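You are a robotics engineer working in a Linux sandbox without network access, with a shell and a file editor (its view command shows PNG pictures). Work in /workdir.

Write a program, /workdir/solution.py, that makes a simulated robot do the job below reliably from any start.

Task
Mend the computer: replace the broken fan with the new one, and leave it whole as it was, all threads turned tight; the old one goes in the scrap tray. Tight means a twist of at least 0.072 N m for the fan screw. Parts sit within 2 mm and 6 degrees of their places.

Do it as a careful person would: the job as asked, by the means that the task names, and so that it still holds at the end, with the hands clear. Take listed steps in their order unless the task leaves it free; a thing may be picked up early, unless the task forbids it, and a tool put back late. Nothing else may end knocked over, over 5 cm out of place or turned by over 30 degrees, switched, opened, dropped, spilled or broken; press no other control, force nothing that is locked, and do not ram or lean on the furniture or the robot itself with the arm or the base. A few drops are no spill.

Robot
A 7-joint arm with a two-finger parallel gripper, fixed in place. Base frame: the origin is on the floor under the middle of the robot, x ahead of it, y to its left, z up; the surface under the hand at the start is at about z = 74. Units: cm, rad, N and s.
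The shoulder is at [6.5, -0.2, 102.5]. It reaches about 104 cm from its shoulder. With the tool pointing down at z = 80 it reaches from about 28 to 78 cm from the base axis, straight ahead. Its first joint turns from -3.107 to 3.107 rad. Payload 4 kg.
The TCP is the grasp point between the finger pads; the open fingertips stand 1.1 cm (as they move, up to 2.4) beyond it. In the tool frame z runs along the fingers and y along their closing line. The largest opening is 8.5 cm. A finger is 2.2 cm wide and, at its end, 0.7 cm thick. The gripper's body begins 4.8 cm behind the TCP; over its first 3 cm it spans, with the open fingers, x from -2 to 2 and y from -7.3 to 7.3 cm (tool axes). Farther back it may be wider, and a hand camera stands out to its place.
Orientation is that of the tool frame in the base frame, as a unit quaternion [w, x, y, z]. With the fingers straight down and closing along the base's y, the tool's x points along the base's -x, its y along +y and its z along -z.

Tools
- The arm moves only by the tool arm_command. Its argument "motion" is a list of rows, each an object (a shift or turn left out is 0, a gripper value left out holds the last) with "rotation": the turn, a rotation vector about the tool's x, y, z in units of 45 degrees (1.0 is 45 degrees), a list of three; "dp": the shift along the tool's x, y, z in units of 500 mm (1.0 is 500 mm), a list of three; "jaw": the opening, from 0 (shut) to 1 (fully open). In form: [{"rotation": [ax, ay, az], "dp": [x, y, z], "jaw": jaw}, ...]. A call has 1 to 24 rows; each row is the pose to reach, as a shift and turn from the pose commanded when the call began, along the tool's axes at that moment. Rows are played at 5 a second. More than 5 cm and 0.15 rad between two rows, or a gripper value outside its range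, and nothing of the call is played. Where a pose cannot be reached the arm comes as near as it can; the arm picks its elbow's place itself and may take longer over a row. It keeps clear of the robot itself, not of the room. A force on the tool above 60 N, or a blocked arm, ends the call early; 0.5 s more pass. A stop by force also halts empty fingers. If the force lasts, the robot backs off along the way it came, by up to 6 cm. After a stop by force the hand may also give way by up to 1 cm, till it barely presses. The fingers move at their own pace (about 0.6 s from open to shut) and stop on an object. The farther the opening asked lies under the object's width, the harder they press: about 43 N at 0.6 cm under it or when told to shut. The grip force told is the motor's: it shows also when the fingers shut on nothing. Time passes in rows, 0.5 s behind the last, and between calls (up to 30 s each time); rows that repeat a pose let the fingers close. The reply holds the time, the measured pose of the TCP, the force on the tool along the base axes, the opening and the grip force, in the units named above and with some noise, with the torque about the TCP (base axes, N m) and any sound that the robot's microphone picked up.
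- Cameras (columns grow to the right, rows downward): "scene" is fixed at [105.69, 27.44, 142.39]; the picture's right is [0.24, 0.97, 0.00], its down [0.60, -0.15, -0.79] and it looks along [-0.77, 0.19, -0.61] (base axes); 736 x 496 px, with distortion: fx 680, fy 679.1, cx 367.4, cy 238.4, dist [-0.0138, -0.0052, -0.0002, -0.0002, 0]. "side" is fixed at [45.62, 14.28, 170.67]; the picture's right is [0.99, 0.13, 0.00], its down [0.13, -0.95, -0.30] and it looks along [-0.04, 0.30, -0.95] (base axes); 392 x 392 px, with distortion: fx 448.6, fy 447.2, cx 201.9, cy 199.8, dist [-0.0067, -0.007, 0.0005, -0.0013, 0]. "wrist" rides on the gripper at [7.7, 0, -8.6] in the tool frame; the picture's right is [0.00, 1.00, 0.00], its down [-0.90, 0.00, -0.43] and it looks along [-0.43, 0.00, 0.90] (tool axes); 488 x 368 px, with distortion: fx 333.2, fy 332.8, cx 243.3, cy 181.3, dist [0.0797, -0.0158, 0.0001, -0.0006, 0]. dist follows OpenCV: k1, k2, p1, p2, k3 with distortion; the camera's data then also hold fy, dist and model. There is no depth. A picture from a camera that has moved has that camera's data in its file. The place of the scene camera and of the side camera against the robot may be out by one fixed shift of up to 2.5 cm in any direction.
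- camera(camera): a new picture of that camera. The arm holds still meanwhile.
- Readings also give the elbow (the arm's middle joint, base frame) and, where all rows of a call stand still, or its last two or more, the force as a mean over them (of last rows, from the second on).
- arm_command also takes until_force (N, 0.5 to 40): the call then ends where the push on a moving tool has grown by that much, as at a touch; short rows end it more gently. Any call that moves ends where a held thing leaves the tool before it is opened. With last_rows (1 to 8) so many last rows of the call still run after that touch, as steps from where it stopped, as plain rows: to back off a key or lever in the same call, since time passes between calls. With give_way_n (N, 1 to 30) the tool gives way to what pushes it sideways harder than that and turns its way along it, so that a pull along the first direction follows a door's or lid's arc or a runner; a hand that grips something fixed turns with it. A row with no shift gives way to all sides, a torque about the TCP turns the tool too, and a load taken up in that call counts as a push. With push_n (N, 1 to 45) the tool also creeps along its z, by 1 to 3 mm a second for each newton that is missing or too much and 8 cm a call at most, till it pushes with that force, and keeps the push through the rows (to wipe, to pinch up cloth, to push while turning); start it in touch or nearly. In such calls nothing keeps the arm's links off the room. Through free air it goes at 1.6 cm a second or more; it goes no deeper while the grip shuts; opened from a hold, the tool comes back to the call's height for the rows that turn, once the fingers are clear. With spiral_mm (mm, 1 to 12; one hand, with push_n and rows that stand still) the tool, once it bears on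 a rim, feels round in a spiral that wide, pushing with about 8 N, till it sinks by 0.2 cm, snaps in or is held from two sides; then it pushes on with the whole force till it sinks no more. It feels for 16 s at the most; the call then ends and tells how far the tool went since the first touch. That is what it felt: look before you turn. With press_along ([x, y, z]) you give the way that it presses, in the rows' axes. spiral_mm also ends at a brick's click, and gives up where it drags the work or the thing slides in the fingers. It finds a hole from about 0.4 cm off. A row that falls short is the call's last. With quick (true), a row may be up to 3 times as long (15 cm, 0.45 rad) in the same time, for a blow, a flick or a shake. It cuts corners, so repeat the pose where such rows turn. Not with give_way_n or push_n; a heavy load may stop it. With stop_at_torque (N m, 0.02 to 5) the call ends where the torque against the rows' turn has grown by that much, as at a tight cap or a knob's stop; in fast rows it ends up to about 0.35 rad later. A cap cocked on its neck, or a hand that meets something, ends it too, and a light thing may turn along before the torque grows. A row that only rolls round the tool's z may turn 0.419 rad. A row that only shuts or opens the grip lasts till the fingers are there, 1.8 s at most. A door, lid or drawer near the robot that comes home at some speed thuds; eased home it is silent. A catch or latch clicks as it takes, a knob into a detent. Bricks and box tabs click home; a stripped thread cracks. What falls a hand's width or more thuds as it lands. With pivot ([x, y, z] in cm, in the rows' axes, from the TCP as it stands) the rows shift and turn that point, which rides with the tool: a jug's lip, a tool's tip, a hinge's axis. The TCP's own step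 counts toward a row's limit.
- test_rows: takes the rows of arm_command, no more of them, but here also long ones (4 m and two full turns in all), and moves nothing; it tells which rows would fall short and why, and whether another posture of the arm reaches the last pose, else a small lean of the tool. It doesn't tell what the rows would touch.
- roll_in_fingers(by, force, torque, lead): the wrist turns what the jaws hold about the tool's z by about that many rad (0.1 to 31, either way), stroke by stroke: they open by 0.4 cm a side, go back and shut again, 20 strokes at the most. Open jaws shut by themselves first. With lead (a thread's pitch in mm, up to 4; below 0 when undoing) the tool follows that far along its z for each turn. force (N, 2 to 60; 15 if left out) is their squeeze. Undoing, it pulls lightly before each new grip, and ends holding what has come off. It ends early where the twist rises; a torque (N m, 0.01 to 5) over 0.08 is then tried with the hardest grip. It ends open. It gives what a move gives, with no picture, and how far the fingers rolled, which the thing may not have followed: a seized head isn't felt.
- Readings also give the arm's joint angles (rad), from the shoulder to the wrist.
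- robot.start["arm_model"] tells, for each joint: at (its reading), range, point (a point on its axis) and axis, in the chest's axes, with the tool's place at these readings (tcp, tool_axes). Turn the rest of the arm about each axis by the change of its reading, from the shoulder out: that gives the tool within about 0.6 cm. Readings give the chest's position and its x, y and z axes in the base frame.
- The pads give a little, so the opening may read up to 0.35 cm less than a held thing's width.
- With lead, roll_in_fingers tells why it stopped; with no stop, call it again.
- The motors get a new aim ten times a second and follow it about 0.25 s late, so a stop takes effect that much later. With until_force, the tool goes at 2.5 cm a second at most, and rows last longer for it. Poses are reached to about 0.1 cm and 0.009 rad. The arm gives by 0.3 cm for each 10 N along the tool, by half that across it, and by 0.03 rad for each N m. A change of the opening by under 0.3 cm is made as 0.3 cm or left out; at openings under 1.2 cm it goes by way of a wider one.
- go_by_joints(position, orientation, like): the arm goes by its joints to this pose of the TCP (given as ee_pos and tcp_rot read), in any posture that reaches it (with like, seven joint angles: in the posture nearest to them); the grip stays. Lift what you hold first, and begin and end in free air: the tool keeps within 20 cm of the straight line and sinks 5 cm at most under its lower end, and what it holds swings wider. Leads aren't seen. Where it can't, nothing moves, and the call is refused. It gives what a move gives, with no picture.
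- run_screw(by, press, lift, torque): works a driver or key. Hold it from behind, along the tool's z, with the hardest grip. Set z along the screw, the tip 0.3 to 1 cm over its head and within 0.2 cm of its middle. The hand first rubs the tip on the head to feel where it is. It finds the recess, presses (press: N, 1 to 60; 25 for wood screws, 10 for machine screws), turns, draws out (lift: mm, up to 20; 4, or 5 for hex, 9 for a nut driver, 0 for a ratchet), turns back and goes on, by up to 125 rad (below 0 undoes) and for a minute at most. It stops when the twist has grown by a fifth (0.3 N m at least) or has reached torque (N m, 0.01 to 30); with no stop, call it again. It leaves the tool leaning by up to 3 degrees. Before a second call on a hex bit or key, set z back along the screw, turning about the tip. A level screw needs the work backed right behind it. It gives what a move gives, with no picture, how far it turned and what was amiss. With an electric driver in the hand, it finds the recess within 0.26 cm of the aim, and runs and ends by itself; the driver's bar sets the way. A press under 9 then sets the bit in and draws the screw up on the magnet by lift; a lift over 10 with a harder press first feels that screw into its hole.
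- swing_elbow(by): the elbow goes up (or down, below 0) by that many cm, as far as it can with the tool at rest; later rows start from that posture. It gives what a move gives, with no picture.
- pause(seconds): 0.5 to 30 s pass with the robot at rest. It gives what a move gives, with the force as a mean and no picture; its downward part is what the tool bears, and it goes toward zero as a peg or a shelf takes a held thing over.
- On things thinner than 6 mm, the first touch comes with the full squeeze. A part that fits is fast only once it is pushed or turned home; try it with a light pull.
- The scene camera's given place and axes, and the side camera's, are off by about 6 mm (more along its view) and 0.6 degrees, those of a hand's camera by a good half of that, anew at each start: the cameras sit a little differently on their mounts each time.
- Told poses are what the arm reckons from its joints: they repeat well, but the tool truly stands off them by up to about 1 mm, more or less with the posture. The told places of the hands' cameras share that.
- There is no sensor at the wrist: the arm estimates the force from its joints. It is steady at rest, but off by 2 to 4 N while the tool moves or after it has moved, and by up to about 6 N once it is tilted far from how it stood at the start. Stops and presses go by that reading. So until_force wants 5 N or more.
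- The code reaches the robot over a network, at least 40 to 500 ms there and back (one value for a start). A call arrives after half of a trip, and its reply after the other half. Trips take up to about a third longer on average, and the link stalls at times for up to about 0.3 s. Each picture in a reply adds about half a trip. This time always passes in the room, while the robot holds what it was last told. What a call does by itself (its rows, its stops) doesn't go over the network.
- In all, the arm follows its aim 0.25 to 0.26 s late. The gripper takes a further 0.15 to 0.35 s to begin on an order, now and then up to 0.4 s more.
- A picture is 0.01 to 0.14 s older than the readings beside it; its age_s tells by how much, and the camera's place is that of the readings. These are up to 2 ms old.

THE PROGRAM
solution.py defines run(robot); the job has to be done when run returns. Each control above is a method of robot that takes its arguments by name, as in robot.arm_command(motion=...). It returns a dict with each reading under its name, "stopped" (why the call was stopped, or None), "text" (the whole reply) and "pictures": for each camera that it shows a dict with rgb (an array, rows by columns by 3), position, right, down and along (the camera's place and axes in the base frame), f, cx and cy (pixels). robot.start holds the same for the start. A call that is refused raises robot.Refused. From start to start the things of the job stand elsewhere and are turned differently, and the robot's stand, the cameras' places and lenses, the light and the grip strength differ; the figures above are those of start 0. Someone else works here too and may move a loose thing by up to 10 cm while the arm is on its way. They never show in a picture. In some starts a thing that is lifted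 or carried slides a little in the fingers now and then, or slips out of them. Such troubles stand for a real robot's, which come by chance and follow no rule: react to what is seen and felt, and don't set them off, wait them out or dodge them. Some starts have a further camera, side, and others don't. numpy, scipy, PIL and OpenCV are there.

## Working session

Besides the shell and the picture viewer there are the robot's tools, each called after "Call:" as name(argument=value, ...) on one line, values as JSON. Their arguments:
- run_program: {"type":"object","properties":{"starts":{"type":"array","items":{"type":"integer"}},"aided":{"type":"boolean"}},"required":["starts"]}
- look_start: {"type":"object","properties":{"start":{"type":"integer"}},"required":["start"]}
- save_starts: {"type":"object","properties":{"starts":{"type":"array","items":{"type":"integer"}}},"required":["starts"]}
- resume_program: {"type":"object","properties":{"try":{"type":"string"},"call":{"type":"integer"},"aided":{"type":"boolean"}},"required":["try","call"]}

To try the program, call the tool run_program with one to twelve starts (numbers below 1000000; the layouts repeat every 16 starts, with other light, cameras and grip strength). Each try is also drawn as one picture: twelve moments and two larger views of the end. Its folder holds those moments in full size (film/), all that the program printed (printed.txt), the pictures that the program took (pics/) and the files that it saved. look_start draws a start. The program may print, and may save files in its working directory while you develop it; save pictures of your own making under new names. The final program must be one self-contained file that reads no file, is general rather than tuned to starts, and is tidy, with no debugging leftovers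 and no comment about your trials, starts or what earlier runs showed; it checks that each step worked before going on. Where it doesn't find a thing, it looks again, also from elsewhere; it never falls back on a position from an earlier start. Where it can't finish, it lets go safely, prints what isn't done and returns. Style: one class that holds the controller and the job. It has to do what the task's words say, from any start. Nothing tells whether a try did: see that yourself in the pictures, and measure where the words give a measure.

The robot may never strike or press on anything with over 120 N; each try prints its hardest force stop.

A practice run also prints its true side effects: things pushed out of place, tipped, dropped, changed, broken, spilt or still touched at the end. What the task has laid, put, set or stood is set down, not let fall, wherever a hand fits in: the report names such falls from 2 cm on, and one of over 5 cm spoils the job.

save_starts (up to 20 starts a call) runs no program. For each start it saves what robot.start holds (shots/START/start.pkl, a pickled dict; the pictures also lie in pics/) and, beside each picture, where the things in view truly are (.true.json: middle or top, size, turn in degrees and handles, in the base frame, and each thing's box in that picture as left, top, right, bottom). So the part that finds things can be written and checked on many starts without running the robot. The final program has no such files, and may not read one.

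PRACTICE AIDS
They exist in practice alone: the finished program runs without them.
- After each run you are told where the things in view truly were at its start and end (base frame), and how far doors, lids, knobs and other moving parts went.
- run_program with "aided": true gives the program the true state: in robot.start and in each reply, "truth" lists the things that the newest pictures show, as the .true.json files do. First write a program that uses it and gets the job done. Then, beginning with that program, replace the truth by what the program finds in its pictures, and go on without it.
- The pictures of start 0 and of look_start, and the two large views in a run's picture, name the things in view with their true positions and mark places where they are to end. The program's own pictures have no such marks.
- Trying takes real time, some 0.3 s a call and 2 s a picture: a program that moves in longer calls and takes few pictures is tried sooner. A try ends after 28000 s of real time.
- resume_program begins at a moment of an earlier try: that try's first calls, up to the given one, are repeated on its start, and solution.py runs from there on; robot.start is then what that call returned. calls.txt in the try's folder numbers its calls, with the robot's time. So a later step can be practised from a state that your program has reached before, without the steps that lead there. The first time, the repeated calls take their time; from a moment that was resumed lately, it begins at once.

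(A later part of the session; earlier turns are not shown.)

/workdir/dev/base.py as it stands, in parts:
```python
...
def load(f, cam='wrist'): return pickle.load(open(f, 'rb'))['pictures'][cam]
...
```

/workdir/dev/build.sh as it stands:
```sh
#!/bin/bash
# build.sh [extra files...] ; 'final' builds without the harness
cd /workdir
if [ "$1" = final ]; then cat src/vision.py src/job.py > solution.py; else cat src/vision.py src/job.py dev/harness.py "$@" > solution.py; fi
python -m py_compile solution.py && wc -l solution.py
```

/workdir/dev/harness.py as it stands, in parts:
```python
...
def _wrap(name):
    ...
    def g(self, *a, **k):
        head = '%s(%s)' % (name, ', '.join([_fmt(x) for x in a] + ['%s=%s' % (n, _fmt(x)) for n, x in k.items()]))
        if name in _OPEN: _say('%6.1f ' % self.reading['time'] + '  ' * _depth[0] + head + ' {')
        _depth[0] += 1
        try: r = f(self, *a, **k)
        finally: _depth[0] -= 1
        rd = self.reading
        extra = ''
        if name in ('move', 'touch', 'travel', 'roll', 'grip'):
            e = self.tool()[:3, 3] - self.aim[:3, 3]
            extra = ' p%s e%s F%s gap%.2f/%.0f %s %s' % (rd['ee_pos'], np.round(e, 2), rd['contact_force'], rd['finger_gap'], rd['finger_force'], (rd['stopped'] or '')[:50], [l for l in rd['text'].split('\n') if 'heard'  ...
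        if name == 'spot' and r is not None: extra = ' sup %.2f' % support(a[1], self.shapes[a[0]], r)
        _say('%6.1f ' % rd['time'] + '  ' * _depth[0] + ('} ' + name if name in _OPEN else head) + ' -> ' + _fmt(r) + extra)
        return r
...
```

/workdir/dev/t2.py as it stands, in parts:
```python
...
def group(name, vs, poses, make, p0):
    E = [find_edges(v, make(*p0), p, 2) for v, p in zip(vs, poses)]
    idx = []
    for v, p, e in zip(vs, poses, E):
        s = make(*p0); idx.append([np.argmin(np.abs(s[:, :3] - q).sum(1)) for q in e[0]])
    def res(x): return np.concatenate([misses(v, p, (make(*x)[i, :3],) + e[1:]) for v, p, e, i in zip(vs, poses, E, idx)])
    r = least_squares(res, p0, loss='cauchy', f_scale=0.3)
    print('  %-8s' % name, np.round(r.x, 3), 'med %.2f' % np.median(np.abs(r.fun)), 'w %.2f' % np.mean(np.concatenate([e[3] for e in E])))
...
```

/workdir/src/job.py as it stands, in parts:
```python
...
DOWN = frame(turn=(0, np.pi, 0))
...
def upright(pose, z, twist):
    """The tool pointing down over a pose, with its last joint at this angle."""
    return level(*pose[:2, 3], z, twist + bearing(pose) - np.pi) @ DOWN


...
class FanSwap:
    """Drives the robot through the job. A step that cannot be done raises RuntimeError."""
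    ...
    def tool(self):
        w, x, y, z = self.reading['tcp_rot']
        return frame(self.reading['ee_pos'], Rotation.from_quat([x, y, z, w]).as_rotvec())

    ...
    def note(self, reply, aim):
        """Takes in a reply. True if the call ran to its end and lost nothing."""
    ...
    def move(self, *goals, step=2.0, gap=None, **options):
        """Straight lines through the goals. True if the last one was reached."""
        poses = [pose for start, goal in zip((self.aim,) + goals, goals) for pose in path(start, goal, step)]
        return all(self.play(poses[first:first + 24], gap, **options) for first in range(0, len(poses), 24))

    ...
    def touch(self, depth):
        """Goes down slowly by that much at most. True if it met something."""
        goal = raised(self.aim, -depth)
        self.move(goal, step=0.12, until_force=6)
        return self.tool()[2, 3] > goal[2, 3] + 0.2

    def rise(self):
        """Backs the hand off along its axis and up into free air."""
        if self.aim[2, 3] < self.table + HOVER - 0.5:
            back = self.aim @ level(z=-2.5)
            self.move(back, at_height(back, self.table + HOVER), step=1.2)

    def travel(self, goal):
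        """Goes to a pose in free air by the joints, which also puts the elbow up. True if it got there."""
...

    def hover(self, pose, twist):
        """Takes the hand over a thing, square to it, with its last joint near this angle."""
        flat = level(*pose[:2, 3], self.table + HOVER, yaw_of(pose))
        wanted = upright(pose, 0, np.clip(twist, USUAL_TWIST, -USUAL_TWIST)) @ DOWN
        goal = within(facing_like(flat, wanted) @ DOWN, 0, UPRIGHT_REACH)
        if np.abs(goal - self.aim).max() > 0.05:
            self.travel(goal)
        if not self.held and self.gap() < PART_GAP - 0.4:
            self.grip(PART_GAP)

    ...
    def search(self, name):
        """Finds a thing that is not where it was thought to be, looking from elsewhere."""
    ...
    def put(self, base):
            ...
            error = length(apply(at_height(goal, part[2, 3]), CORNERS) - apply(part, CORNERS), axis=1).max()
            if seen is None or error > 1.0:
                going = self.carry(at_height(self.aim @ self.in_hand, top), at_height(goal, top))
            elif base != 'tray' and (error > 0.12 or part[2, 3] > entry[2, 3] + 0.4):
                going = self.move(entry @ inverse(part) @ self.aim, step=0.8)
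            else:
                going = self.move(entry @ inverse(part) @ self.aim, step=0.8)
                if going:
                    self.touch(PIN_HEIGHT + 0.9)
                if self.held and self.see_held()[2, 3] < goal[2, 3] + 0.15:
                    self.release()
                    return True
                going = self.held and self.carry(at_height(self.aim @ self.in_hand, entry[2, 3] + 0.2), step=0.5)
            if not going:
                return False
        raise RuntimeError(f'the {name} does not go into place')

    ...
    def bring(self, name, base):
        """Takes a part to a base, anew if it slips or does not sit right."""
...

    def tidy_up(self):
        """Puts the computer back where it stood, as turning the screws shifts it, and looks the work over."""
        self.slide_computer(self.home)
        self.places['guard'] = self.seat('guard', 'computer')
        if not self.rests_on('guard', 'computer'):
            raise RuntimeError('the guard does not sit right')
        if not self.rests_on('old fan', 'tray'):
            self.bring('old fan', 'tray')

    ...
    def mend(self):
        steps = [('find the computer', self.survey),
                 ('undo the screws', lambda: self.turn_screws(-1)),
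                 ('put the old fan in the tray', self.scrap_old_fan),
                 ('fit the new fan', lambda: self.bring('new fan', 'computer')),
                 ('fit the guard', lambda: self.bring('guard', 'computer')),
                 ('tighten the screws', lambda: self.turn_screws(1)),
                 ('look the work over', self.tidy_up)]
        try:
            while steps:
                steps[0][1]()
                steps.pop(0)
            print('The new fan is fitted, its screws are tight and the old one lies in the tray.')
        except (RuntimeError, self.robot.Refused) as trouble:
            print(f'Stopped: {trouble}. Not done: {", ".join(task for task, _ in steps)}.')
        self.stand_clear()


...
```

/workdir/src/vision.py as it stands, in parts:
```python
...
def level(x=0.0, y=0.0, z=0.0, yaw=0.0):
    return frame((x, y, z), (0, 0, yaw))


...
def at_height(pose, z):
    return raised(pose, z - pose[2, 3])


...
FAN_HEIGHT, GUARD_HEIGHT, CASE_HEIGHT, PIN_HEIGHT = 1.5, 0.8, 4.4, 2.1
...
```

```bash
cd /workdir && for s in 8 13 19 2 4 5; do echo == $s; grep -E 'strokes\(|\} feel_head|recognise\(computer' runs/035_start$s/log.txt | sed -E 's/.*recognise\(computer.*-> /   /; s/ +/ /g' | tr '\n' ' ' | sed -E 's/ 78\.[0-9]+//g; s/ t0\.[0-9]//g' | fold -w 230; echo; done
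```

```text
== 8
 (50.40 52.86 y0.0)  (50.36 52.85 y-0.0)  (50.01 52.95 y0.0)  98.9 } feel_head -> 0.369  98.9 strokes(9, -1) {  (49.99 52.89 y0.1)  204.1 } feel_head -> 0.719  204.1 strokes(4, -1) {  (49.99 52.89 y0.2)  (49.99 52.89 y0.2)  (48.64
 51.34 y-0.1)  291.5 } feel_head -> 0.389  291.5 strokes(9, -1) {  (48.65 51.31 y-0.1)  409.2 } feel_head -> 0.699  409.2 strokes(4, -1) {  (48.65 51.34 y0.0)  614.3 } feel_head -> 0.699  614.3 strokes(9, 1) {  (50.03 51.39 y6.4) 
 737.0 } feel_head -> 0.399  737.0 strokes(8, 1) {  (51.56 51.28 y14.4)  (51.56 51.27 y14.4)  (50.35 49.93 y14.4)  883.2 } feel_head -> 0.679  883.2 strokes(8, 1) {  (50.37 49.96 y14.3) 1004.2 } feel_head -> 0.349 1004.2 strokes(8
, 1) {  (50.39 49.99 y14.3)  (49.91 52.86 y0.3)  (49.92 52.86 y0.3) 
== 13
 (54.88 47.74 y90.0)  (54.89 47.73 y90.1)  (54.88 47.87 y-179.8)  (54.88 47.87 y-179.8)  (53.81 46.67 y179.6)  (53.71 46.69 y-180.0)  122.2 } feel_head -> 0.379  122.2 strokes(9, -1) {  (53.65 46.70 y-179.8)  224.8 } feel_head -> 
0.689  224.8 strokes(4, -1) {  (53.65 46.64 y-179.8)  284.4 } feel_head -> 0.389  284.4 strokes(9, -1) {  (53.61 46.48 y-179.0)  378.6 } feel_head -> 0.699  378.6 strokes(4, -1) {  (53.56 46.41 y-178.9)  571.3 } feel_head -> 0.699
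  571.3 strokes(8, 1) {  (53.52 46.38 y-179.0)  681.9 } feel_head -> 0.399  681.9 strokes(8, 1) {  (53.47 46.36 y-179.0)  791.1 } feel_head -> 0.659  791.1 strokes(7, 1) {  (53.37 46.32 y-179.5)  884.5 } feel_head -> 0.449  884.5 
strokes(8, 1) {  (53.47 46.20 y-178.3)  (54.88 47.93 y-179.9) 
== 19
 (39.92 37.92 y-0.5)  (39.92 37.87 y-0.5)  (40.02 37.77 y-0.4)  85.3 } feel_head -> 0.369  85.3 strokes(9, -1) {  (39.99 37.59 y0.7)  179.6 } feel_head -> 0.719  179.6 strokes(4, -1) {  (39.99 37.56 y0.7)  233.9 } feel_head -> 0.3
79  233.9 strokes(9, -1) {  (40.14 37.41 y-0.8)  324.6 } feel_head -> 0.699  324.6 strokes(4, -1) {  (40.09 37.34 y-0.9)  483.0 } feel_head -> 0.719  483.0 strokes(9, 1) {  (40.03 37.13 y0.1)  587.0 } feel_head -> 0.359  587.0 str
okes(8, 1) {  (39.95 37.05 y0.1)  683.5 } feel_head -> 0.679  683.5 strokes(8, 1) {  (39.87 37.05 y0.6)  783.9 } feel_head -> 0.389  783.9 strokes(8, 1) {  (39.98 36.91 y-0.7)  (40.01 37.88 y-0.6) 
== 2
 (40.14 37.75 y0.0)  (40.06 37.86 y0.0)  (40.11 37.86 y-0.0)  91.8 } feel_head -> 0.389  91.8 strokes(9, -1) {  (40.11 37.72 y0.7)  189.6 } feel_head -> 0.699  189.6 strokes(4, -1) {  (40.13 37.76 y0.8)  248.6 } feel_head -> 0.379
  248.6 strokes(9, -1) {  (40.28 37.77 y-0.2)  345.0 } feel_head -> 0.699  345.0 strokes(4, -1) {  (40.27 37.79 y0.1)  516.6 } feel_head -> 0.659  516.6 strokes(7, 1) {  (40.48 37.62 y2.1)  610.3 } feel_head -> 0.409  610.3 stroke
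s(8, 1) {  (40.46 37.64 y1.8)  709.3 } feel_head -> 0.699  709.3 strokes(8, 1) {  (40.50 37.73 y1.9)  811.4 } feel_head -> 0.369  811.4 strokes(8, 1) {  (40.54 37.82 y2.1)  (40.08 37.93 y-0.1) 
== 4
 (50.10 43.08 y90.1)  (50.11 43.06 y90.2)  (49.92 42.96 y-179.8)  90.6 } feel_head -> 0.379  90.6 strokes(9, -1) {  (49.86 42.89 y-179.7)  188.5 } feel_head -> 0.709  188.5 strokes(4, -1) {  (49.88 42.91 y-179.8)  247.2 } feel_hea
d -> 0.399  247.2 strokes(9, -1) {  (49.84 42.89 y-179.8)  343.3 } feel_head -> 0.729  343.3 strokes(4, -1) {  (49.82 42.88 y-179.7)  553.3 } feel_head -> 0.709  553.3 strokes(9, 1) {  (49.75 42.92 y-179.1)  666.7 } feel_head -> 0
.379  666.7 strokes(8, 1) {  (49.72 42.89 y-179.1)  772.1 } feel_head -> 0.679  772.1 strokes(8, 1) {  (49.59 42.95 y179.8)  877.4 } feel_head -> 0.389  877.4 strokes(8, 1) {  (49.48 43.01 y179.1)  (49.98 43.05 y-179.9) 
== 5
 (45.18 42.65 y0.3)  (45.10 42.68 y0.1)  (44.93 42.89 y0.2)  95.1 } feel_head -> 0.359  95.1 strokes(9, -1) {  (44.81 42.65 y0.7)  193.9 } feel_head -> 0.699  193.9 strokes(4, -1) {  (44.79 42.67 y0.8)  254.3 } feel_head -> 0.389 
 254.3 strokes(9, -1) {  (44.76 42.59 y0.6)  354.6 } feel_head -> 0.709  354.6 strokes(4, -1) {  (44.73 42.58 y0.6)  540.8 } feel_head -> 0.689  540.8 strokes(9, 1) {  (44.63 42.56 y-0.0)  656.9 } feel_head -> 0.359  656.9 strokes
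(8, 1) {  (44.46 42.60 y-1.1)  760.6 } feel_head -> 0.699  760.6 strokes(8, 1) {  (44.37 42.54 y-1.0)  866.0 } feel_head -> 0.399  866.0 strokes(8, 1) {  (44.35 42.48 y-1.1)  (44.93 42.94 y0.4) 
```

```bash
cd /workdir && grep -E 'travel' runs/035_start8/log.txt | cut -c1-170; ls runs/035_start8; sed -n '225,236p' runs/035_start8/calls.txt | cut -c1-400
```

```text
  17.5   travel((48.00 40.00 104.00 y97.5 t0.0)) -> True p[48.02, 39.97, 104.01] e[ 0.02 -0.03  0.01] F[0.0, 0.0, -1.9] gap8.53/0  
  20.9     travel((50.40 52.86 87.00 y90.0 t0.0)) -> True p[50.42, 52.86, 86.96] e[ 0.02  0.   -0.04] F[-1.0, -0.2, -0.9] gap8.53/0  
  24.9   travel((50.40 52.86 87.00 y98.2 t0.0)) -> True p[50.42, 52.86, 86.98] e[ 0.02  0.   -0.02] F[0.4, 0.8, -1.8] gap8.53/0  
  32.6   travel((50.40 52.86 87.00 y-175.9 t0.0)) -> True p[50.38, 52.85, 87.0] e[-0.02 -0.01  0.  ] F[1.3, 0.3, -1.7] gap8.53/0  
  41.0   travel((50.40 52.86 87.00 y-84.2 t0.0)) -> True p[50.38, 52.89, 86.95] e[-0.02  0.03 -0.05] F[1.7, 0.2, 0.0] gap8.53/0  
  49.1   travel((50.40 52.86 87.00 y1.8 t0.0)) -> True p[50.41, 52.85, 87.01] e[ 0.01 -0.01  0.01] F[-0.3, -0.8, -1.7] gap8.53/0  
  76.6       travel((50.01 52.96 86.99 y90.0 t0.0)) -> True p[50.02, 52.97, 87.01] e[0.01 0.01 0.02] F[-0.3, -1.8, -0.7] gap1.76/0  
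  83.7     travel((47.56 50.50 86.00 y140.5 t0.0)) -> True p[47.57, 50.46, 86.02] e[ 0.01 -0.04  0.02] F[0.2, 0.2, 0.1] gap7.40/0  
 180.8       travel((50.01 52.95 86.99 y90.0 t0.0)) -> True p[50.03, 52.91, 87.04] e[ 0.02 -0.04  0.05] F[-0.1, -0.6, -2.2] gap1.68/0  
 187.8     travel((47.55 50.44 86.00 y140.5 t0.0)) -> True p[47.61, 50.4, 86.05] e[ 0.06 -0.04  0.05] F[0.8, 0.7, -0.7] gap7.48/0  
 244.6       travel((49.99 52.89 86.99 y90.1 t0.0)) -> True p[50.0, 52.9, 86.93] e[ 0.01  0.01 -0.06] F[0.1, -0.1, -1.9] gap1.68/0  
 268.7         travel((48.67 51.30 86.99 y90.1 t0.0)) -> True p[48.71, 51.26, 87.01] e[ 0.04 -0.04  0.02] F[0.6, -0.5, -1.2] gap7.40/0  
 273.4     travel((51.10 53.79 86.00 y140.0 t0.0)) -> True p[51.08, 53.79, 85.95] e[-0.02 -0.   -0.05] F[-1.0, 0.0, -0.4] gap7.40/0  
 385.5       travel((48.64 51.34 86.99 y89.9 t0.0)) -> True p[48.61, 51.35, 87.03] e[-0.03  0.01  0.04] F[-0.3, 0.0, -1.1] gap1.68/0  
 392.7     travel((51.10 53.76 86.00 y140.0 t0.0)) -> True p[51.09, 53.82, 85.96] e[-0.01  0.06 -0.04] F[-0.9, 0.8, -0.1] gap7.44/0  
 452.3   travel((28.60 63.77 86.99 y175.3 t0.0)) -> True p[28.63, 63.79, 86.94] e[ 0.03  0.02 -0.05] F[-1.2, -0.3, -1.8] gap1.68/0  
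 460.7     travel((48.65 51.31 86.99 y89.9 t0.0)) -> True p[48.65, 51.25, 86.93] e[ 0.   -0.06 -0.06] F[-0.4, 0.6, -1.0] gap7.44/0  
 499.2       travel((29.08 64.31 86.99 y175.6 t0.0)) -> True p[29.02, 64.29, 86.99] e[-0.06 -0.02 -0.  ] F[1.5, 2.0, -1.7] gap7.40/0  
 504.0     travel((26.60 44.57 86.99 y126.8 t0.0)) -> True p[26.62, 44.55, 87.01] e[ 0.02 -0.02  0.02] F[0.6, -0.9, -1.3] gap7.40/0  
 540.9       travel((48.68 51.37 86.99 y89.8 t0.0)) -> True p[48.65, 51.4, 87.03] e[-0.03  0.03  0.04] F[0.2, 0.3, 0.6] gap7.40/0  
 546.4     travel((29.07 64.34 86.99 y175.4 t0.0)) -> True p[29.09, 64.31, 87.04] e[ 0.02 -0.03  0.05] F[1.5, 0.0, -1.6] gap7.40/0  
 583.3       travel((48.67 51.34 86.99 y90.0 t0.0)) -> True p[48.69, 51.37, 87.04] e[0.02 0.03 0.05] F[1.5, -0.1, -0.6] gap7.40/0  
 598.3     travel((46.20 48.89 86.00 y-39.4 t0.0)) -> True p[46.17, 48.87, 86.04] e[-0.03 -0.02  0.04] F[1.5, 0.8, -0.6] gap7.40/0  
 704.8       travel((48.65 51.34 86.99 y90.0 t0.0)) -> True p[48.66, 51.35, 86.95] e[ 0.01  0.01 -0.04] F[-0.2, -1.5, -2.1] gap1.76/0  
 720.5     travel((47.87 48.68 86.00 y-40.7 t0.0)) -> True p[47.9, 48.66, 86.02] e[ 0.03 -0.02  0.02] F[-0.1, -0.8, -1.3] gap7.44/0  
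 818.0       travel((50.03 51.39 86.99 y96.4 t0.0)) -> True p[50.01, 51.38, 86.88] e[-0.02 -0.01 -0.11] F[0.3, -1.2, -3.1] gap1.76/0  
 823.0         travel((51.56 51.28 86.99 y104.4 t0.0)) -> True p[51.59, 51.28, 86.95] e[ 0.03  0.   -0.04] F[-1.6, -0.5, -2.6] gap7.44/0  
 830.0         travel((52.92 51.61 86.99 y-165.6 t0.0)) -> True p[52.87, 51.62, 86.86] e[-0.05  0.01 -0.13] F[0.5, -0.4, 1.6] gap7.40/0  
 854.1         travel((50.33 49.86 86.99 y104.2 t0.0)) -> True p[50.4, 49.9, 87.02] e[0.07 0.04 0.03] F[1.1, 0.8, -2.0] gap7.44/0  
 867.1     travel((52.11 52.91 86.00 y-41.1 t0.0)) -> True p[52.14, 52.94, 86.04] e[0.03 0.03 0.04] F[1.0, -0.5, -1.3] gap7.44/0  
 972.8       travel((50.35 49.93 86.99 y104.4 t0.0)) -> True p[50.32, 49.95, 87.01] e[-0.03  0.02  0.02] F[0.5, 0.9, -1.2] gap1.76/0  
 988.2     travel((52.14 52.94 86.00 y-41.1 t0.0)) -> True p[52.1, 52.98, 86.06] e[-0.04  0.04  0.06] F[-0.6, 1.0, -1.7] gap7.44/0  
1092.4       travel((50.37 49.96 86.99 y104.3 t0.0)) -> True p[50.42, 49.91, 87.03] e[ 0.05 -0.05  0.04] F[0.9, -0.3, -2.2] gap1.76/0  
1107.4       travel((51.59 45.27 86.99 y-75.7 t40.1)) -> True p[51.63, 45.28, 87.03] e[0.04 0.01 0.04] F[-0.6, -1.5, -2.5] gap7.40/0  
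1140.2       travel((49.98 52.92 86.99 y90.0 t0.0)) -> True p[50.04, 52.91, 87.06] e[ 0.06 -0.01  0.07] F[0.7, -1.7, -2.3] gap7.44/0  
1140.2       travel((49.75 55.92 86.99 y90.3 t20.1)) -> False p[50.04, 52.91, 87.06] e[ 0.06 -0.01  0.07] F[0.7, -1.7, -2.3] gap7.44/0  
1143.2       travel((49.91 52.86 86.99 y90.3 t0.0)) -> True p[49.87, 52.84, 87.06] e[-0.04 -0.02  0.07] F[-0.6, 1.4, -0.7] gap7.44/0  
1143.2       travel((48.98 56.52 86.99 y90.3 t40.1)) -> False p[49.87, 52.84, 87.06] e[-0.04 -0.02  0.07] F[-0.6, 1.4, -0.7] gap7.44/0  
1151.4       travel((29.07 64.34 86.99 y175.4 t0.0)) -> True p[29.1, 64.31, 87.04] e[ 0.03 -0.03  0.05] F[1.6, 0.2, -0.7] gap7.44/0  
calls.txt
film
film.png
log.txt
pics
printed.txt
solution.py
225 758.5 s arm_command
226 762.6 s arm_command
227 766.9 s arm_command
228 771.0 s arm_command
229 775.0 s arm_command
230 779.1 s arm_command
231 783.4 s arm_command
232 787.6 s arm_command
233 791.7 s arm_command
234 796.0 s arm_command
235 800.1 s arm_command
236 805.4 s arm_command
```

```bash
cd /workdir && grep -n -A14 'def travel' dev/job_v1.py; grep -n -A16 'def hover' dev/job_v1.py; awk '$1>=691 && $1<=729' runs/035_start8/log.txt | cut -c1-200; grep -n -B1 -A1 ' 706.8  *spot' runs/035_start8/log.txt | cut -c1-400
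```

```text
125:    def travel(self, goal):
126-        """Goes to a pose in free air by the joints, which also puts the elbow back up."""
127-        floor = min(goal[2, 3], self.table + HOVER)
128-        if self.aim[2, 3] < floor - 0.5:
129-            self.move(at_height(self.aim, floor))
130-        x, y, z, w = Rotation.from_matrix(goal[:3, :3]).as_quat().tolist()
131-        like = [bearing(goal), 0.8, 0.0, 1.3, 0.0, 1.1, twist_of(goal)]
132-        reply = self.robot.go_by_joints(position=goal[:3, 3].tolist(), orientation=[w, x, y, z], like=like)
133-        if not self.note(reply, goal):
134-            raise RuntimeError('the arm was stopped on its way')
135-
136-    def hover(self, pose, twist=-0.8):
137-        """Takes the empty hand over a thing, square to it."""
138-        flat = level(*pose[:2, 3], self.table + HOVER, yaw_of(pose))
139-        goal = facing_like(flat, upright(pose, 0, twist) @ DOWN) @ DOWN
136:    def hover(self, pose, twist=-0.8):
137-        """Takes the empty hand over a thing, square to it."""
138-        flat = level(*pose[:2, 3], self.table + HOVER, yaw_of(pose))
139-        goal = facing_like(flat, upright(pose, 0, twist) @ DOWN) @ DOWN
140-        goal[:2, 3] -= (goal[:2, 3] - FIRST_JOINT) * max(0.0, 1 - SCREW_REACH / stretch(goal))
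141-        if np.abs(goal - self.aim).max() > 0.05:
142-            self.travel(goal)
143-        if self.gap() < PART_GAP - 0.4:
144-            self.grip(PART_GAP)
145-
146-    # ------------------------------------------------------------ seeing
147-
148-    def picture(self, camera='wrist'):
149-        return self.robot.camera(camera=camera)['pictures'][camera]
150-
151-    def look(self):
152-        return make_view(self.picture(), self.mount)
 691.7     roll(-3.142, 1.700) -> True p[46.2, 48.83, 83.12] e[-0.   -0.06  0.02] F[0.3, -0.4, -0.6] gap1.76/0  
 691.7   } strokes -> True
 691.7   feel_head(-1, 1) {
 691.7     find(computer) {
 693.8         move((46.20 48.89 85.60 y-39.4 t0.0), (46.20 48.89 86.99 y-39.4 t0.0), step=1.200) -> True p[46.21, 48.83, 86.98] e[ 0.01 -0.06 -0.01] F[-0.3, -0.2, -2.4] gap1.76/0  
 704.8       travel((48.65 51.34 86.99 y90.0 t0.0)) -> True p[48.66, 51.35, 86.95] e[ 0.01  0.01 -0.04] F[-0.2, -1.5, -2.1] gap1.76/0  
 706.8       grip(7.400) -> None p[48.66, 51.35, 86.99] e[ 0.01  0.01 -0.  ] F[-0.1, -1.7, -2.2] gap7.44/0  
 706.8         spot(computer, view, [1:(48.65 51.34 78.39 y0.0 t0.0)], 4, n3) -> (50.03 51.39 78.39 y6.4 t0.0) sup 1.00
 706.8       recognise(computer, (48.65 51.34 78.39 y0.0 t0.0)) -> (50.03 51.39 78.39 y6.4 t0.0)
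 706.8     } find -> (50.03 51.39 78.39 y6.4 t0.0)
 720.5     travel((47.87 48.68 86.00 y-40.7 t0.0)) -> True p[47.9, 48.66, 86.02] e[ 0.03 -0.02  0.02] F[-0.1, -0.8, -1.3] gap7.44/0  
 722.7     grip(0) -> None p[47.86, 48.69, 86.04] e[-0.01  0.01  0.04] F[-0.2, -0.8, -1.2] gap0.00/24  
 728.8     move((47.87 48.68 82.20 y-40.7 t0.0), step=0.120, until_force=6) -> False p[47.9, 48.63, 83.49] e[0. 0. 0.] F[-1.0, 1.6, 1.1] gap0.00/19 stopped in row 24: the force on the tool changed b 
362-               PIC wrist new[50.0, 51.3, 79.1] y6.0 t0; guard[50.0, 51.3, 80.3] y6.0 t0; screw[47.8, 48.6, 79.5] y126.0 t0; screw[52.2, 54.0, 79.9] y167.0 t0; bro[29.1, 64.2, 75.1] y85.0 t0; compu[50.0, 51.3, 77.2] y6.0 t0;
363: 706.8         spot(computer, view, [1:(48.65 51.34 78.39 y0.0 t0.0)], 4, n3) -> (50.03 51.39 78.39 y6.4 t0.0) sup 1.00
364- 706.8       recognise(computer, (48.65 51.34 78.39 y0.0 t0.0)) -> (50.03 51.39 78.39 y6.4 t0.0)
```

```bash
cd /workdir && grep -n -E ' (614\.3|691\.7|693\.8|704\.8|805\.4|807\.3|818\.0) s' runs/035_start8/calls.txt; cat > dev/p2.py <<'EOF'


def run(robot):
    job = FanSwap(robot)
    def show(tag):
        rep = robot.camera(camera='scene')
        print(tag, job.reading['ee_pos'], job.reading['joint angles'], job.reading['elbow'], [(t['centre'], t['yaw']) for t in rep['truth'] if t['name'] == 'mini computer'])
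    show('start')
    print(robot.start.get('arm_model'))
    job.travel(level(48.65, 51.34, 86.99, np.pi / 2) @ DOWN)
    print(job.reading['text'])
    show('after')
EOF
dev/build.sh dev/p2.py; python - <<'EOF'
import pickle
s=pickle.load(open('/workdir/shots/8/start.pkl','rb'))
print([k for k in s]); print(s['arm_model'])
EOF
```

```text
191:191 614.3 s arm_command
209:209 691.7 s arm_command
210:210 693.8 s arm_command
211:211 704.8 s go_by_joints
236:236 805.4 s arm_command
237:237 807.3 s arm_command
238:238 818.0 s go_by_joints
950 solution.py
['stopped', 'text', 'time', 'ee_pos', 'tcp_rot', 'contact_force', 'moment', 'finger_gap', 'finger_force', 'joint angles', 'elbow', 'chest position', 'chest axes', 'pictures', 'arm_model']
{'at': [0.87301, 0.25464, 0.00297, 1.41232, -0.00105, 1.47428, 2.2712], 'range': [[-3.05433, 3.05433], [-2.19911, 2.19911], [-3.05433, 3.05433], [0.03491, 2.53073], [-3.05433, 3.05433], [-2.04204, 2.04204], [-3.05433, 3.05433]], 'point': [[6.0, 0.0, -12.84], [6.41, -0.35, 0.0], [10.3, 3.31, 20.36], [13.22, 7.78, 40.72], [26.11, 24.05, 38.72], [32.9, 32.12, 37.7], [32.88, 32.14, 20.95]], 'axis': [[0.0, 0.0, 1.0], [-0.7663, 0.6425, 0.0], [-0.1618, -0.193, -0.9678], [-0.7645, 0.6447, -0.0007], [-0.6417, -0.7609, 0.096], [-0.7644, 0.6448, 0.0004], [0.0, -0.0005, 1.0]], 'slides': [False, False, False, False, False, False, False], 'tcp': [32.88, 32.15, 6.75], 'tool_axes': [[-1.0, 0.0003, 0.0], [0.0002, 1.0, 0.0005], [0.0, 0.0005, -1.0]]}
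```

Call:
resume_program(try="runs/035_start8", call=210, aided=true)

```text
start 8: the program ran to its end; ended at 706 s after 3 calls; force stops 0; side effects: none; picture: runs/036_start8/film.png
truly, at the start (base frame, cm): new fan middle [26.6, 44.3, 74.7], turned 38.0 degrees; finger guard middle [50.0, 52.9, 80.3], turned 0.0 degrees; fan screw middle [47.6, 50.4, 79.5], turned 0.0 degrees; fan screw middle [52.5, 55.3, 79.5], turned 0.0 degrees; broken fan middle [50.0, 52.9, 79.1], turned 0.0 degrees; scrap tray top [28.8, 64.0, 74.4], turned -5.0 degrees; mini computer middle [50.0, 52.9, 77.2], turned 0.0 degrees
truly, at the end (base frame, cm): new fan middle [50.0, 50.8, 79.1], turned 9.0 degrees; finger guard middle [50.0, 50.7, 80.3], turned 9.0 degrees; fan screw middle [48.0, 48.0, 79.5], turned 129.0 degrees; fan screw middle [52.1, 53.6, 79.9], turned 169.0 degrees; broken fan middle [29.1, 64.2, 75.1], turned 85.0 degrees; scrap tray top [28.8, 64.0, 74.4], turned -5.0 degrees; mini computer middle [50.0, 50.8, 77.2], turned 9.0 degrees; yellow cross screwdriver middle [69.2, 48.2, 75.5], turned 23.0 degrees; scrap tray middle [28.8, 64.0, 75.1], turned -5.0 degrees; leaflet middle [63.2, 78.8, 87.3], turned 20.0 degrees
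start [46.22, 48.82, 87.01] [0.522, 1.141, -1.096, 0.953, 0.948, 1.471, 1.112] [39.4, 18.22, 120.51] [([48.6, 51.3, 77.2], -1.0)]
{'at': [0.87301, 0.25464, 0.00297, 1.41232, -0.00105, 1.47428, 2.2712], 'range': [[-3.05433, 3.05433], [-2.19911, 2.19911], [-3.05433, 3.05433], [0.03491, 2.53073], [-3.05433, 3.05433], [-2.04204, 2.04204], [-3.05433, 3.05433]], 'point': [[6.0, 0.0, -12.84], [6.41, -0.35, 0.0], [10.3, 3.31, 20.36], [13.22, 7.78, 40.72], [26.11, 24.05, 38.72], [32.9, 32.12, 37.7], [32.88, 32.14, 20.95]], 'axis': [[0.0, 0.0, 1.0], [-0.7663, 0.6425, 0.0], [-0.1618, -0.193, -0.9678], [-0.7645, 0.6447, -0.0007], [-0.6417, -0.7609, 0.096], [-0.7644, 0.6448, 0.0004], [0.0, -0.0005, 1.0]], 'slides': [False, False, False, False, False, False, False], 'tcp': [32.88, 32.15, 6.75], 'tool_axes': [[-1.0, 0.0003, 0.0], [0.0002, 1.0, 0.0005], [0.0, 0.0005, -1.0]]}
time: 705.5
ee_pos: [48.67, 51.32, 86.98]
tcp_rot: [0.002, 0.709, -0.705, 0.001]
contact_force: [0.1, -0.6, -1.2]
moment: [0.39, -0.12, -0.33]
finger_gap: 1.76
finger_force: 0.0
joint angles: [1.019, 1.045, 0.454, 0.752, -0.393, 1.408, -2.278]
elbow: [25.7, 30.78, 123.41]
chest position: [0.01, -0.02, 102.47]
chest axes: [[1.0, 0.0, 0.0], [0.0, 1.0, 0.0], [0.0, 0.0, 1.0]]
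after [48.67, 51.32, 86.98] [1.019, 1.045, 0.454, 0.752, -0.393, 1.408, -2.278] [25.7, 30.78, 123.41] [([50.0, 50.8, 77.2], 9.0)]
```

```bash
cd /workdir && cat > dev/p2.py <<'EOF'


def run(robot):
    job = FanSwap(robot)
    def show(tag):
        print(tag, job.reading['time'], job.reading['ee_pos'], job.reading['joint angles'], job.reading['elbow'], job.reading['stopped'], [l for l in job.reading['text'].split('\n') if ':' not in l[:18]])
    def swing(by=30):
        job.note(robot.swing_elbow(by=by), job.aim); show('swing')
    show('start')
    swing()
    print(job.reading['text'])
    swing()
    job.move(level(48.65, 51.34, 86.99, np.pi / 2) @ DOWN); show('moved')
    swing()
    for tw in (2.3, -2.3, 1.57):
        job.move(upright(job.aim, 87, tw)); show('tw %s' % tw)
    swing()
    job.move(upright(level(14, 36), 87, -1.9)); show('far')
    swing()
    job.move(upright(level(14, 36), 87, 2.3)); show('tw')
    swing()
    job.move(upright(level(52, 53), 87, -1.9)); show('back')
    swing()
    rep = robot.camera(camera='scene')
    print([(t['centre'], t['yaw']) for t in rep['truth'] if t['name'] == 'mini computer'])
EOF
dev/build.sh dev/p2.py
```

```text
963 solution.py
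```

Call:
resume_program(try="runs/035_start8", call=210, aided=true)

```text
start 8: the program ran to its end; ended at 772 s after 22 calls; force stops 0; side effects: none; picture: runs/037_start8/film.png
truly, at the start (base frame, cm): new fan middle [26.6, 44.3, 74.7], turned 38.0 degrees; finger guard middle [50.0, 52.9, 80.3], turned 0.0 degrees; fan screw middle [47.6, 50.4, 79.5], turned 0.0 degrees; fan screw middle [52.5, 55.3, 79.5], turned 0.0 degrees; broken fan middle [50.0, 52.9, 79.1], turned 0.0 degrees; scrap tray top [28.8, 64.0, 74.4], turned -5.0 degrees; mini computer middle [50.0, 52.9, 77.2], turned 0.0 degrees
truly, at the end (base frame, cm): new fan middle [48.5, 51.3, 79.1], turned -1.0 degrees; finger guard middle [48.5, 51.3, 80.3], turned -1.0 degrees; fan screw middle [46.1, 48.9, 79.5], turned 119.0 degrees; fan screw middle [51.0, 53.7, 79.9], turned 160.0 degrees; broken fan middle [29.1, 64.2, 75.1], turned 85.0 degrees; mini computer middle [48.6, 51.3, 77.2], turned -1.0 degrees; yellow cross screwdriver middle [69.2, 48.2, 75.5], turned 23.0 degrees; leaflet middle [63.2, 78.8, 87.3], turned 20.0 degrees; scrap tray middle [28.8, 64.0, 75.1], turned -5.0 degrees
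t angles: [0.819, 0.929, -0.154, 0.97, 0.127, 1.251, 1.499]
elbow: [29.41, 24.19, 127.71]
out of reach, approached as far as the arm can: row 1
chest position: [0.01, -0.02, 102.47]
chest axes: [[1.0, 0.0, 0.0], [0.0, 1.0, 0.0], [0.0, 0.0, 1.0]]
swing 698.2 [46.18, 48.85, 86.92] [0.817, 0.93, -0.154, 0.97, 0.129, 1.251, 1.497] [29.41, 24.19, 127.71] None ['out of reach, approached as far as the arm can: row 1']
moved 707.1 [48.67, 51.36, 87.02] [1.077, 1.068, 0.649, 0.759, -0.562, 1.442, -2.211] [24.2, 32.32, 122.4] None ["joints allow a turn about the tool's z of: [0.873, -5.76]"]
swing 709.1 [48.68, 51.31, 87.04] [0.972, 1.03, 0.305, 0.756, -0.265, 1.384, -2.328] [26.79, 29.61, 124.0] None ['out of reach, approached as far as the arm can: row 1']
tw 2.3 719.2 [48.63, 51.32, 87.0] [0.712, 1.079, -0.546, 0.74, 0.482, 1.41, 2.1] [34.42, 23.7, 122.7] None ["joints allow a turn about the tool's z of: [5.585, -1.047]"]
tw -2.3 729.1 [48.63, 51.34, 87.09] [0.965, 1.023, 0.271, 0.766, -0.232, 1.37, -2.204] [26.88, 29.3, 124.31] None ["joints allow a turn about the tool's z of: [1.047, -5.585]"]
tw 1.57 737.9 [48.67, 51.37, 86.95] [0.745, 1.065, -0.431, 0.735, 0.38, 1.398, 1.412] [33.39, 24.42, 123.1] None ["joints allow a turn about the tool's z of: [4.887, -1.745]"]
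swing 739.4 [48.65, 51.37, 86.97] [0.775, 1.049, -0.325, 0.74, 0.286, 1.384, 1.447] [32.4, 25.1, 123.59] None ['out of reach, approached as far as the arm can: row 1']
far 746.5 [14.0, 35.86, 87.03] [1.642, 0.394, 0.389, 2.042, -0.222, 0.742, -1.658] [5.38, 16.39, 141.18] None ["joints allow a turn about the tool's z of: [0.0, -6.109]"]
swing 747.8 [14.02, 35.87, 87.01] [1.641, 0.396, 0.387, 2.04, -0.223, 0.744, -1.656] [5.39, 16.49, 141.19] None ['out of reach, approached as far as the arm can: row 1']
tw 756.7 [13.99, 36.0, 86.97] [0.836, 0.497, -0.71, 2.005, 0.457, 0.801, 1.836] [19.7, 14.12, 139.71] None ["joints allow a turn about the tool's z of: [4.189, -1.92]"]
swing 758.9 [14.01, 35.99, 86.98] [1.21, 0.401, -0.188, 2.019, 0.119, 0.733, 2.176] [12.32, 15.09, 141.31] None ['out of reach, approached as far as the arm can: row 1']
back 768.9 [52.05, 52.92, 86.99] [1.0, 1.215, 0.836, 0.433, -0.766, 1.628, -1.728] [28.0, 32.9, 116.71] None ["joints allow a turn about the tool's z of: [1.396, -4.887]"]
swing 771.2 [51.98, 53.06, 86.97] [0.984, 1.203, 0.73, 0.431, -0.668, 1.609, -1.745] [28.4, 32.5, 117.18] None ['out of reach, approached as far as the arm can: row 1']
[([48.6, 51.3, 77.2], -1.0)]
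```

```bash
cd /workdir && cp src/job.py dev/job_v2.py && python - <<'EOF'
s=open('src/job.py').read()
old=s[s.index('    def travel(self, goal):'):s.index('    def hover(self, pose, twist):')]
new='''    def travel(self, goal):
        """Goes to a pose through free air, with the elbow put up first. True if it got there."""
        self.rise()
        self.reading = self.robot.swing_elbow(by=20)
        return self.move(goal, step=2.5)

'''
s=s.replace(old,new)
s=s.replace('''        self.move(goal, step=0.12, until_force=6)
        return self.tool()[2, 3] > goal[2, 3] + 0.2
''','''        if self.move(goal, step=max(0.12, depth / 23.5), until_force=6):
            self.move(at_height(goal, self.tool()[2, 3]))
        return self.tool()[2, 3] > goal[2, 3] + 0.2
''')
s=s.replace("self.touch(PIN_HEIGHT + 0.9)","self.touch(PIN_HEIGHT + 1.2)")
s=s.replace('''    def tidy_up(self):''','''    def fit_new_fan(self):
        self.bring('new fan', 'computer')
        del self.places['new fan']

    def tidy_up(self):''')
s=s.replace("('fit the new fan', lambda: self.bring('new fan', 'computer')),","('fit the new fan', self.fit_new_fan),")
open('src/job.py','w').write(s)
h=open('dev/harness.py').read()
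h=h.replace("""        if name == 'spot' and""","""        if name == 'travel': extra += ' J%s' % rd['joint angles']
        if name == 'spot' and""")
open('dev/harness.py','w').write(h)
EOF
dev/build.sh
```

```text
939 solution.py
```

Call:
run_program(starts=[8,13,35,32,33,38], aided=true)

```text
start 8: the program ran to its end; ended at 1115 s after 358 calls; force stops 0; side effects: none; picture: runs/038_start8/film.png
truly, at the start (base frame, cm): new fan middle [26.6, 44.3, 74.7], turned 38.0 degrees; finger guard middle [50.0, 52.9, 80.3], turned 0.0 degrees; fan screw middle [47.6, 50.4, 79.5], turned 0.0 degrees; fan screw middle [52.5, 55.3, 79.5], turned 0.0 degrees; broken fan middle [50.0, 52.9, 79.1], turned 0.0 degrees; scrap tray top [28.8, 64.0, 74.4], turned -5.0 degrees; mini computer middle [50.0, 52.9, 77.2], turned 0.0 degrees
truly, at the end (base frame, cm): new fan middle [50.0, 53.0, 79.1], turned 0.0 degrees; finger guard middle [50.0, 52.9, 80.3], turned 0.0 degrees; fan screw middle [47.5, 50.5, 79.5], turned 124.0 degrees; fan screw middle [52.4, 55.4, 79.5], turned 138.0 degrees; broken fan middle [29.0, 64.0, 75.1], turned 86.0 degrees; scrap tray top [28.8, 64.0, 74.4], turned -5.0 degrees; scrap tray middle [28.8, 64.0, 75.1], turned -5.0 degrees; mini computer middle [50.0, 53.0, 77.2], turned 0.0 degrees; leaflet middle [63.2, 78.8, 87.3], turned 20.0 degrees
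The new fan is fitted, its screws are tight and the old one lies in the tray.

start 13: the program ran to its end; ended at 987 s after 364 calls; force stops 0; side effects: none; picture: runs/038_start13/film.png
truly, at the start (base frame, cm): new fan middle [39.6, 40.0, 74.7], turned -134.0 degrees; finger guard middle [55.0, 47.9, 80.3], turned 0.0 degrees; fan screw middle [52.6, 45.4, 79.5], turned 0.0 degrees; fan screw middle [57.5, 50.3, 79.5], turned 0.0 degrees; broken fan middle [55.0, 47.9, 79.1], turned 0.0 degrees; scrap tray top [36.2, 52.5, 74.4], turned 82.0 degrees; scrap tray middle [36.2, 52.5, 75.1], turned 82.0 degrees
truly, at the end (base frame, cm): new fan middle [55.0, 47.8, 79.1], turned 0.0 degrees; finger guard middle [55.0, 47.9, 80.3], turned 0.0 degrees; fan screw middle [52.5, 45.5, 79.5], turned 155.0 degrees; fan screw middle [57.5, 50.3, 79.5], turned 136.0 degrees; broken fan middle [36.0, 52.7, 75.1], turned -99.0 degrees; scrap tray top [36.2, 52.5, 74.4], turned 82.0 degrees; scrap tray middle [36.2, 52.5, 75.1], turned 82.0 degrees; mini computer middle [55.0, 47.9, 77.2], turned 0.0 degrees; leaflet middle [66.1, 68.7, 87.3], turned 6.0 degrees; yellow cross screwdriver middle [72.0, 43.4, 75.5], turned 28.0 degrees
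The new fan is fitted, its screws are tight and the old one lies in the tray.

start 35: the program ran to its end; ended at 867 s after 341 calls; force stops 0; side effects: none; picture: runs/038_start35/film.png
truly, at the start (base frame, cm): new fan middle [27.0, 31.4, 74.7], turned -58.0 degrees; finger guard middle [40.0, 37.9, 80.3], turned 0.0 degrees; fan screw middle [37.6, 35.4, 79.5], turned 0.0 degrees; fan screw middle [42.5, 40.3, 79.5], turned 0.0 degrees; broken fan middle [40.0, 37.9, 79.1], turned 0.0 degrees; scrap tray top [13.7, 35.8, 74.4], turned 177.0 degrees; scrap tray middle [13.7, 35.8, 75.1], turned 177.0 degrees
truly, at the end (base frame, cm): new fan middle [40.0, 37.9, 79.1], turned -91.0 degrees; finger guard middle [40.0, 37.8, 80.3], turned -1.0 degrees; fan screw middle [37.5, 35.5, 79.5], turned 122.0 degrees; fan screw middle [42.5, 40.3, 79.5], turned 155.0 degrees; broken fan middle [13.9, 36.0, 75.1], turned 87.0 degrees; scrap tray top [13.7, 35.8, 74.4], turned 177.0 degrees; scrap tray middle [13.7, 35.8, 75.1], turned 177.0 degrees; mini computer middle [40.0, 37.9, 77.2], turned -1.0 degrees; leaflet middle [45.9, 62.5, 87.3], turned -2.0 degrees
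The new fan is fitted, its screws are tight and the old one lies in the tray.

start 32: the program ran to its end; ended at 1020 s after 348 calls; force stops 0; side effects: none; picture: runs/038_start32/film.png
truly, at the start (base frame, cm): new fan middle [31.6, 34.4, 74.7], turned -76.0 degrees; finger guard middle [55.0, 42.9, 80.3], turned 0.0 degrees; fan screw middle [52.6, 40.4, 79.5], turned 0.0 degrees; fan screw middle [57.5, 45.3, 79.5], turned 0.0 degrees; broken fan middle [55.0, 42.9, 79.1], turned 0.0 degrees; scrap tray top [37.5, 57.7, 74.4], turned -18.0 degrees; scrap tray middle [37.5, 57.7, 75.1], turned -18.0 degrees; mini computer middle [55.0, 42.9, 77.2], turned 0.0 degrees
truly, at the end (base frame, cm): new fan middle [55.1, 42.9, 79.1], turned -89.0 degrees; finger guard middle [55.1, 42.9, 80.3], turned 1.0 degrees; fan screw middle [52.7, 40.4, 79.5], turned 161.0 degrees; fan screw middle [57.5, 45.4, 79.5], turned 150.0 degrees; broken fan middle [37.8, 57.7, 75.1], turned 72.0 degrees; scrap tray top [37.5, 57.7, 74.4], turned -18.0 degrees; scrap tray middle [37.5, 57.7, 75.1], turned -18.0 degrees; leaflet middle [48.2, 79.1, 87.3], turned 2.0 degrees; mini computer middle [55.1, 42.9, 77.2], turned 1.0 degrees
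The new fan is fitted, its screws are tight and the old one lies in the tray.

start 33: the program ran to its end; ended at 949 s after 362 calls; force stops 0; side effects: none; picture: runs/038_start33/film.png
truly, at the start (base frame, cm): new fan middle [23.9, 44.5, 74.7], turned -155.0 degrees; finger guard middle [45.0, 47.9, 80.3], turned 0.0 degrees; fan screw middle [42.6, 45.4, 79.5], turned 0.0 degrees; fan screw middle [47.5, 50.3, 79.5], turned 0.0 degrees; broken fan middle [45.0, 47.9, 79.1], turned 0.0 degrees; scrap tray top [39.0, 62.6, 74.4], turned 0.0 degrees; mini computer middle [45.0, 47.9, 77.2], turned 0.0 degrees
truly, at the end (base frame, cm): new fan middle [45.0, 48.0, 79.1], turned 180.0 degrees; finger guard middle [45.0, 48.0, 80.3], turned 0.0 degrees; fan screw middle [42.5, 45.5, 79.5], turned 120.0 degrees; fan screw middle [47.4, 50.4, 79.5], turned 150.0 degrees; broken fan middle [38.9, 62.5, 75.1], turned 0.0 degrees; scrap tray top [39.0, 62.6, 74.4], turned 0.0 degrees; scrap tray middle [39.0, 62.6, 75.1], turned 0.0 degrees; mini computer middle [45.0, 48.0, 77.2], turned 0.0 degrees; leaflet middle [39.5, 81.4, 87.3], turned 3.0 degrees; yellow cross screwdriver middle [61.8, 43.1, 75.5], turned 25.0 degrees
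The new fan is fitted, its screws are tight and the old one lies in the tray.

start 38: the program ran to its end; ended at 894 s after 345 calls; force stops 0; side effects: none; picture: runs/038_start38/film.png
truly, at the start (base frame, cm): new fan middle [33.1, 40.0, 74.7], turned 107.0 degrees; finger guard middle [45.0, 37.9, 80.3], turned 0.0 degrees; fan screw middle [42.6, 35.4, 79.5], turned 0.0 degrees; fan screw middle [47.5, 40.3, 79.5], turned 0.0 degrees; broken fan middle [45.0, 37.9, 79.1], turned 0.0 degrees; scrap tray top [19.8, 42.7, 74.4], turned 91.0 degrees; mini computer middle [45.0, 37.9, 77.2], turned 0.0 degrees; yellow cross screwdriver middle [62.6, 32.9, 75.5], turned 32.0 degrees
truly, at the end (base frame, cm): new fan middle [45.1, 38.0, 79.1], turned 90.0 degrees; finger guard middle [45.1, 37.9, 80.3], turned 0.0 degrees; fan screw middle [42.6, 35.5, 79.5], turned 103.0 degrees; fan screw middle [47.6, 40.4, 79.5], turned 127.0 degrees; broken fan middle [20.1, 42.8, 75.1], turned 91.0 degrees; scrap tray top [19.8, 42.7, 74.4], turned 91.0 degrees; scrap tray middle [19.8, 42.7, 75.1], turned 91.0 degrees; mini computer middle [45.1, 37.9, 77.2], turned 0.0 degrees; leaflet middle [43.6, 66.2, 87.3], turned -4.0 degrees
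The new fan is fitted, its screws are tight and the old one lies in the tray.
```

```bash
cd /workdir && cat > dev/brief.sh <<'EOF'
#!/bin/bash
for d in "$@"; do echo "== $d"; grep -E 'strokes\(|\} feel_head|recognise\(computer|\} (take|put|rests_on|lift|search)' $d/log.txt | sed -E 's/.*recognise\(computer.*-> / /; s/^ *[0-9.]+ +//; s/\} //; s/ +/ /g; s/feel_head -> /h/; s/strokes\(([0-9]+), (-?1)\) \{/s\1/; s/ -> True//; s/ -> /:/' | tr '\n' ' ' | sed -E 's/ 78\.[0-9]+//g; s/ t0\.[0-9]//g; s/ +/ /g'; echo; done
EOF
chmod +x dev/brief.sh; dev/brief.sh runs/038_*; python - <<'EOF'
import re,glob,numpy as np
E=[];J=[]
for f in glob.glob('/workdir/runs/038_*/log.txt'):
    for l in open(f):
        if 'travel(' in l:
            E.append([float(x) for x in re.search(r'e\[([^\]]*)\]',l).group(1).split()])
            J.append(eval(re.search(r'J(\[.*\])',l).group(1)))
            if 'False' in l: print(f,l)
E=np.array(E);J=np.array(J);print(E.mean(0),E.std(0),np.abs(E).max(0));print(J.min(0),J.max(0))
EOF
```

```text
== runs/038_start13
 (54.91 47.72 y90.2) (54.89 47.71 y90.1) (54.90 47.88 y-179.8) (54.90 47.88 y-179.8) take (53.70 46.61 y179.9) h0.369 s9 (53.66 46.61 y-179.8) h0.699 s4 (53.63 46.56 y-179.8) h0.399 s9 (53.56 46.46 y-179.4) h0.679 s4 take lift put rests_on take lift put rests_on take lift put rests_on (53.49 46.39 y-179.6) h0.709 s9 (53.41 46.33 y-179.6) h0.359 s8 (53.39 46.27 y-179.7) h0.689 s8 (53.27 46.25 y179.7) h0.379 s8 (53.14 46.19 y179.5) take (54.89 47.87 y179.8) rests_on rests_on 
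== runs/038_start32
 (55.05 42.62 y0.2) (55.13 42.63 y0.4) (55.04 42.79 y0.4) h0.399 s9 (55.08 42.71 y1.3) h0.699 s4 (55.09 42.72 y1.3) h0.359 s9 (55.08 42.69 y1.3) h0.699 s4 take lift put rests_on take lift put rests_on take lift put rests_on (55.17 42.70 y1.6) h0.709 s8 (55.19 42.67 y1.8) h0.399 s8 (55.14 42.66 y1.6) h0.699 s9 (55.13 42.62 y1.6) h0.419 s8 (55.12 42.66 y1.6) take (55.14 42.79 y1.1) rests_on rests_on 
== runs/038_start33
 (45.44 47.95 y-0.3) (45.30 47.81 y-0.1) (44.90 47.82 y-0.1) h0.379 s9 (44.86 47.69 y0.7) h0.699 s4 (44.85 47.63 y0.8) h0.379 s9 (44.76 47.56 y0.6) h0.739 s4 take lift put rests_on take lift put rests_on take lift put rests_on (44.76 47.55 y0.5) h0.709 s9 (44.58 47.44 y-0.1) h0.389 s8 (44.50 47.36 y-0.0) h0.639 s7 (44.39 47.29 y0.1) h0.429 s8 (44.35 47.24 y0.2) take (44.87 47.99 y-0.3) take (44.85 47.93 y-0.2) rests_on rests_on 
== runs/038_start35
 (39.84 37.89 77.91 y0.2) (39.81 37.96 77.93 y0.1) (39.88 37.95 y0.2) h0.379 s9 (39.81 37.84 y0.6) h0.659 s4 (39.79 37.84 y0.6) h0.379 s9 (39.77 37.74 y0.3) h0.699 s4 take lift put rests_on take lift put rests_on take lift put rests_on (39.74 37.72 y0.4) h0.689 s8 (39.63 37.69 y-0.1) h0.379 s8 (39.50 37.63 y-0.6) h0.689 s8 (39.35 37.59 y0.1) h0.359 s8 (39.35 37.51 y-0.3) take (39.90 37.96 y-0.7) rests_on rests_on 
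== runs/038_start38
 (45.43 37.78 y0.1) (45.29 37.90 y0.1) (45.02 37.87 y0.1) h0.399 s9 (44.99 37.77 y0.7) h0.719 s4 (44.99 37.76 y0.7) h0.379 s9 (45.10 37.76 y0.1) h0.709 s4 take lift put rests_on take lift put rests_on take lift put rests_on (45.11 37.78 y0.3) h0.729 s9 (45.06 37.74 y-0.1) h0.389 s8 (45.02 37.75 y-0.2) h0.679 s8 (45.04 37.78 y-0.0) h0.379 s8 (45.01 37.80 y0.1) take (45.13 37.94 y-0.1) rests_on rests_on 
== runs/038_start8
 (50.36 52.85 y-0.0) (50.37 52.85 y0.0) (50.01 52.93 y0.0) h0.399 s9 (49.96 52.89 y0.2) h0.699 s4 (49.95 52.92 y0.1) (49.95 52.92 y0.1) take (48.57 51.36 y-0.3) h0.369 s9 (48.55 51.37 y-0.3) h0.689 s4 take lift put rests_on take lift put rests_on take lift put rests_on (48.57 51.35 y-0.2) h0.699 s8 (48.51 51.40 y-0.7) h0.359 s8 (48.50 51.39 y-0.8) h0.699 s9 (48.51 51.44 y-0.7) h0.379 s8 (48.56 51.42 y-0.7) take (49.97 53.00 y0.1) rests_on rests_on 
[-0.0103  -0.01925 -0.0185 ] [0.04916208 0.04994935 0.05110528] [0.18 0.17 0.2 ]
[ 0.354  0.386 -0.737  0.365 -0.826  0.726 -2.606] [1.419 1.208 1.038 2.032 0.675 1.688 2.194]
```

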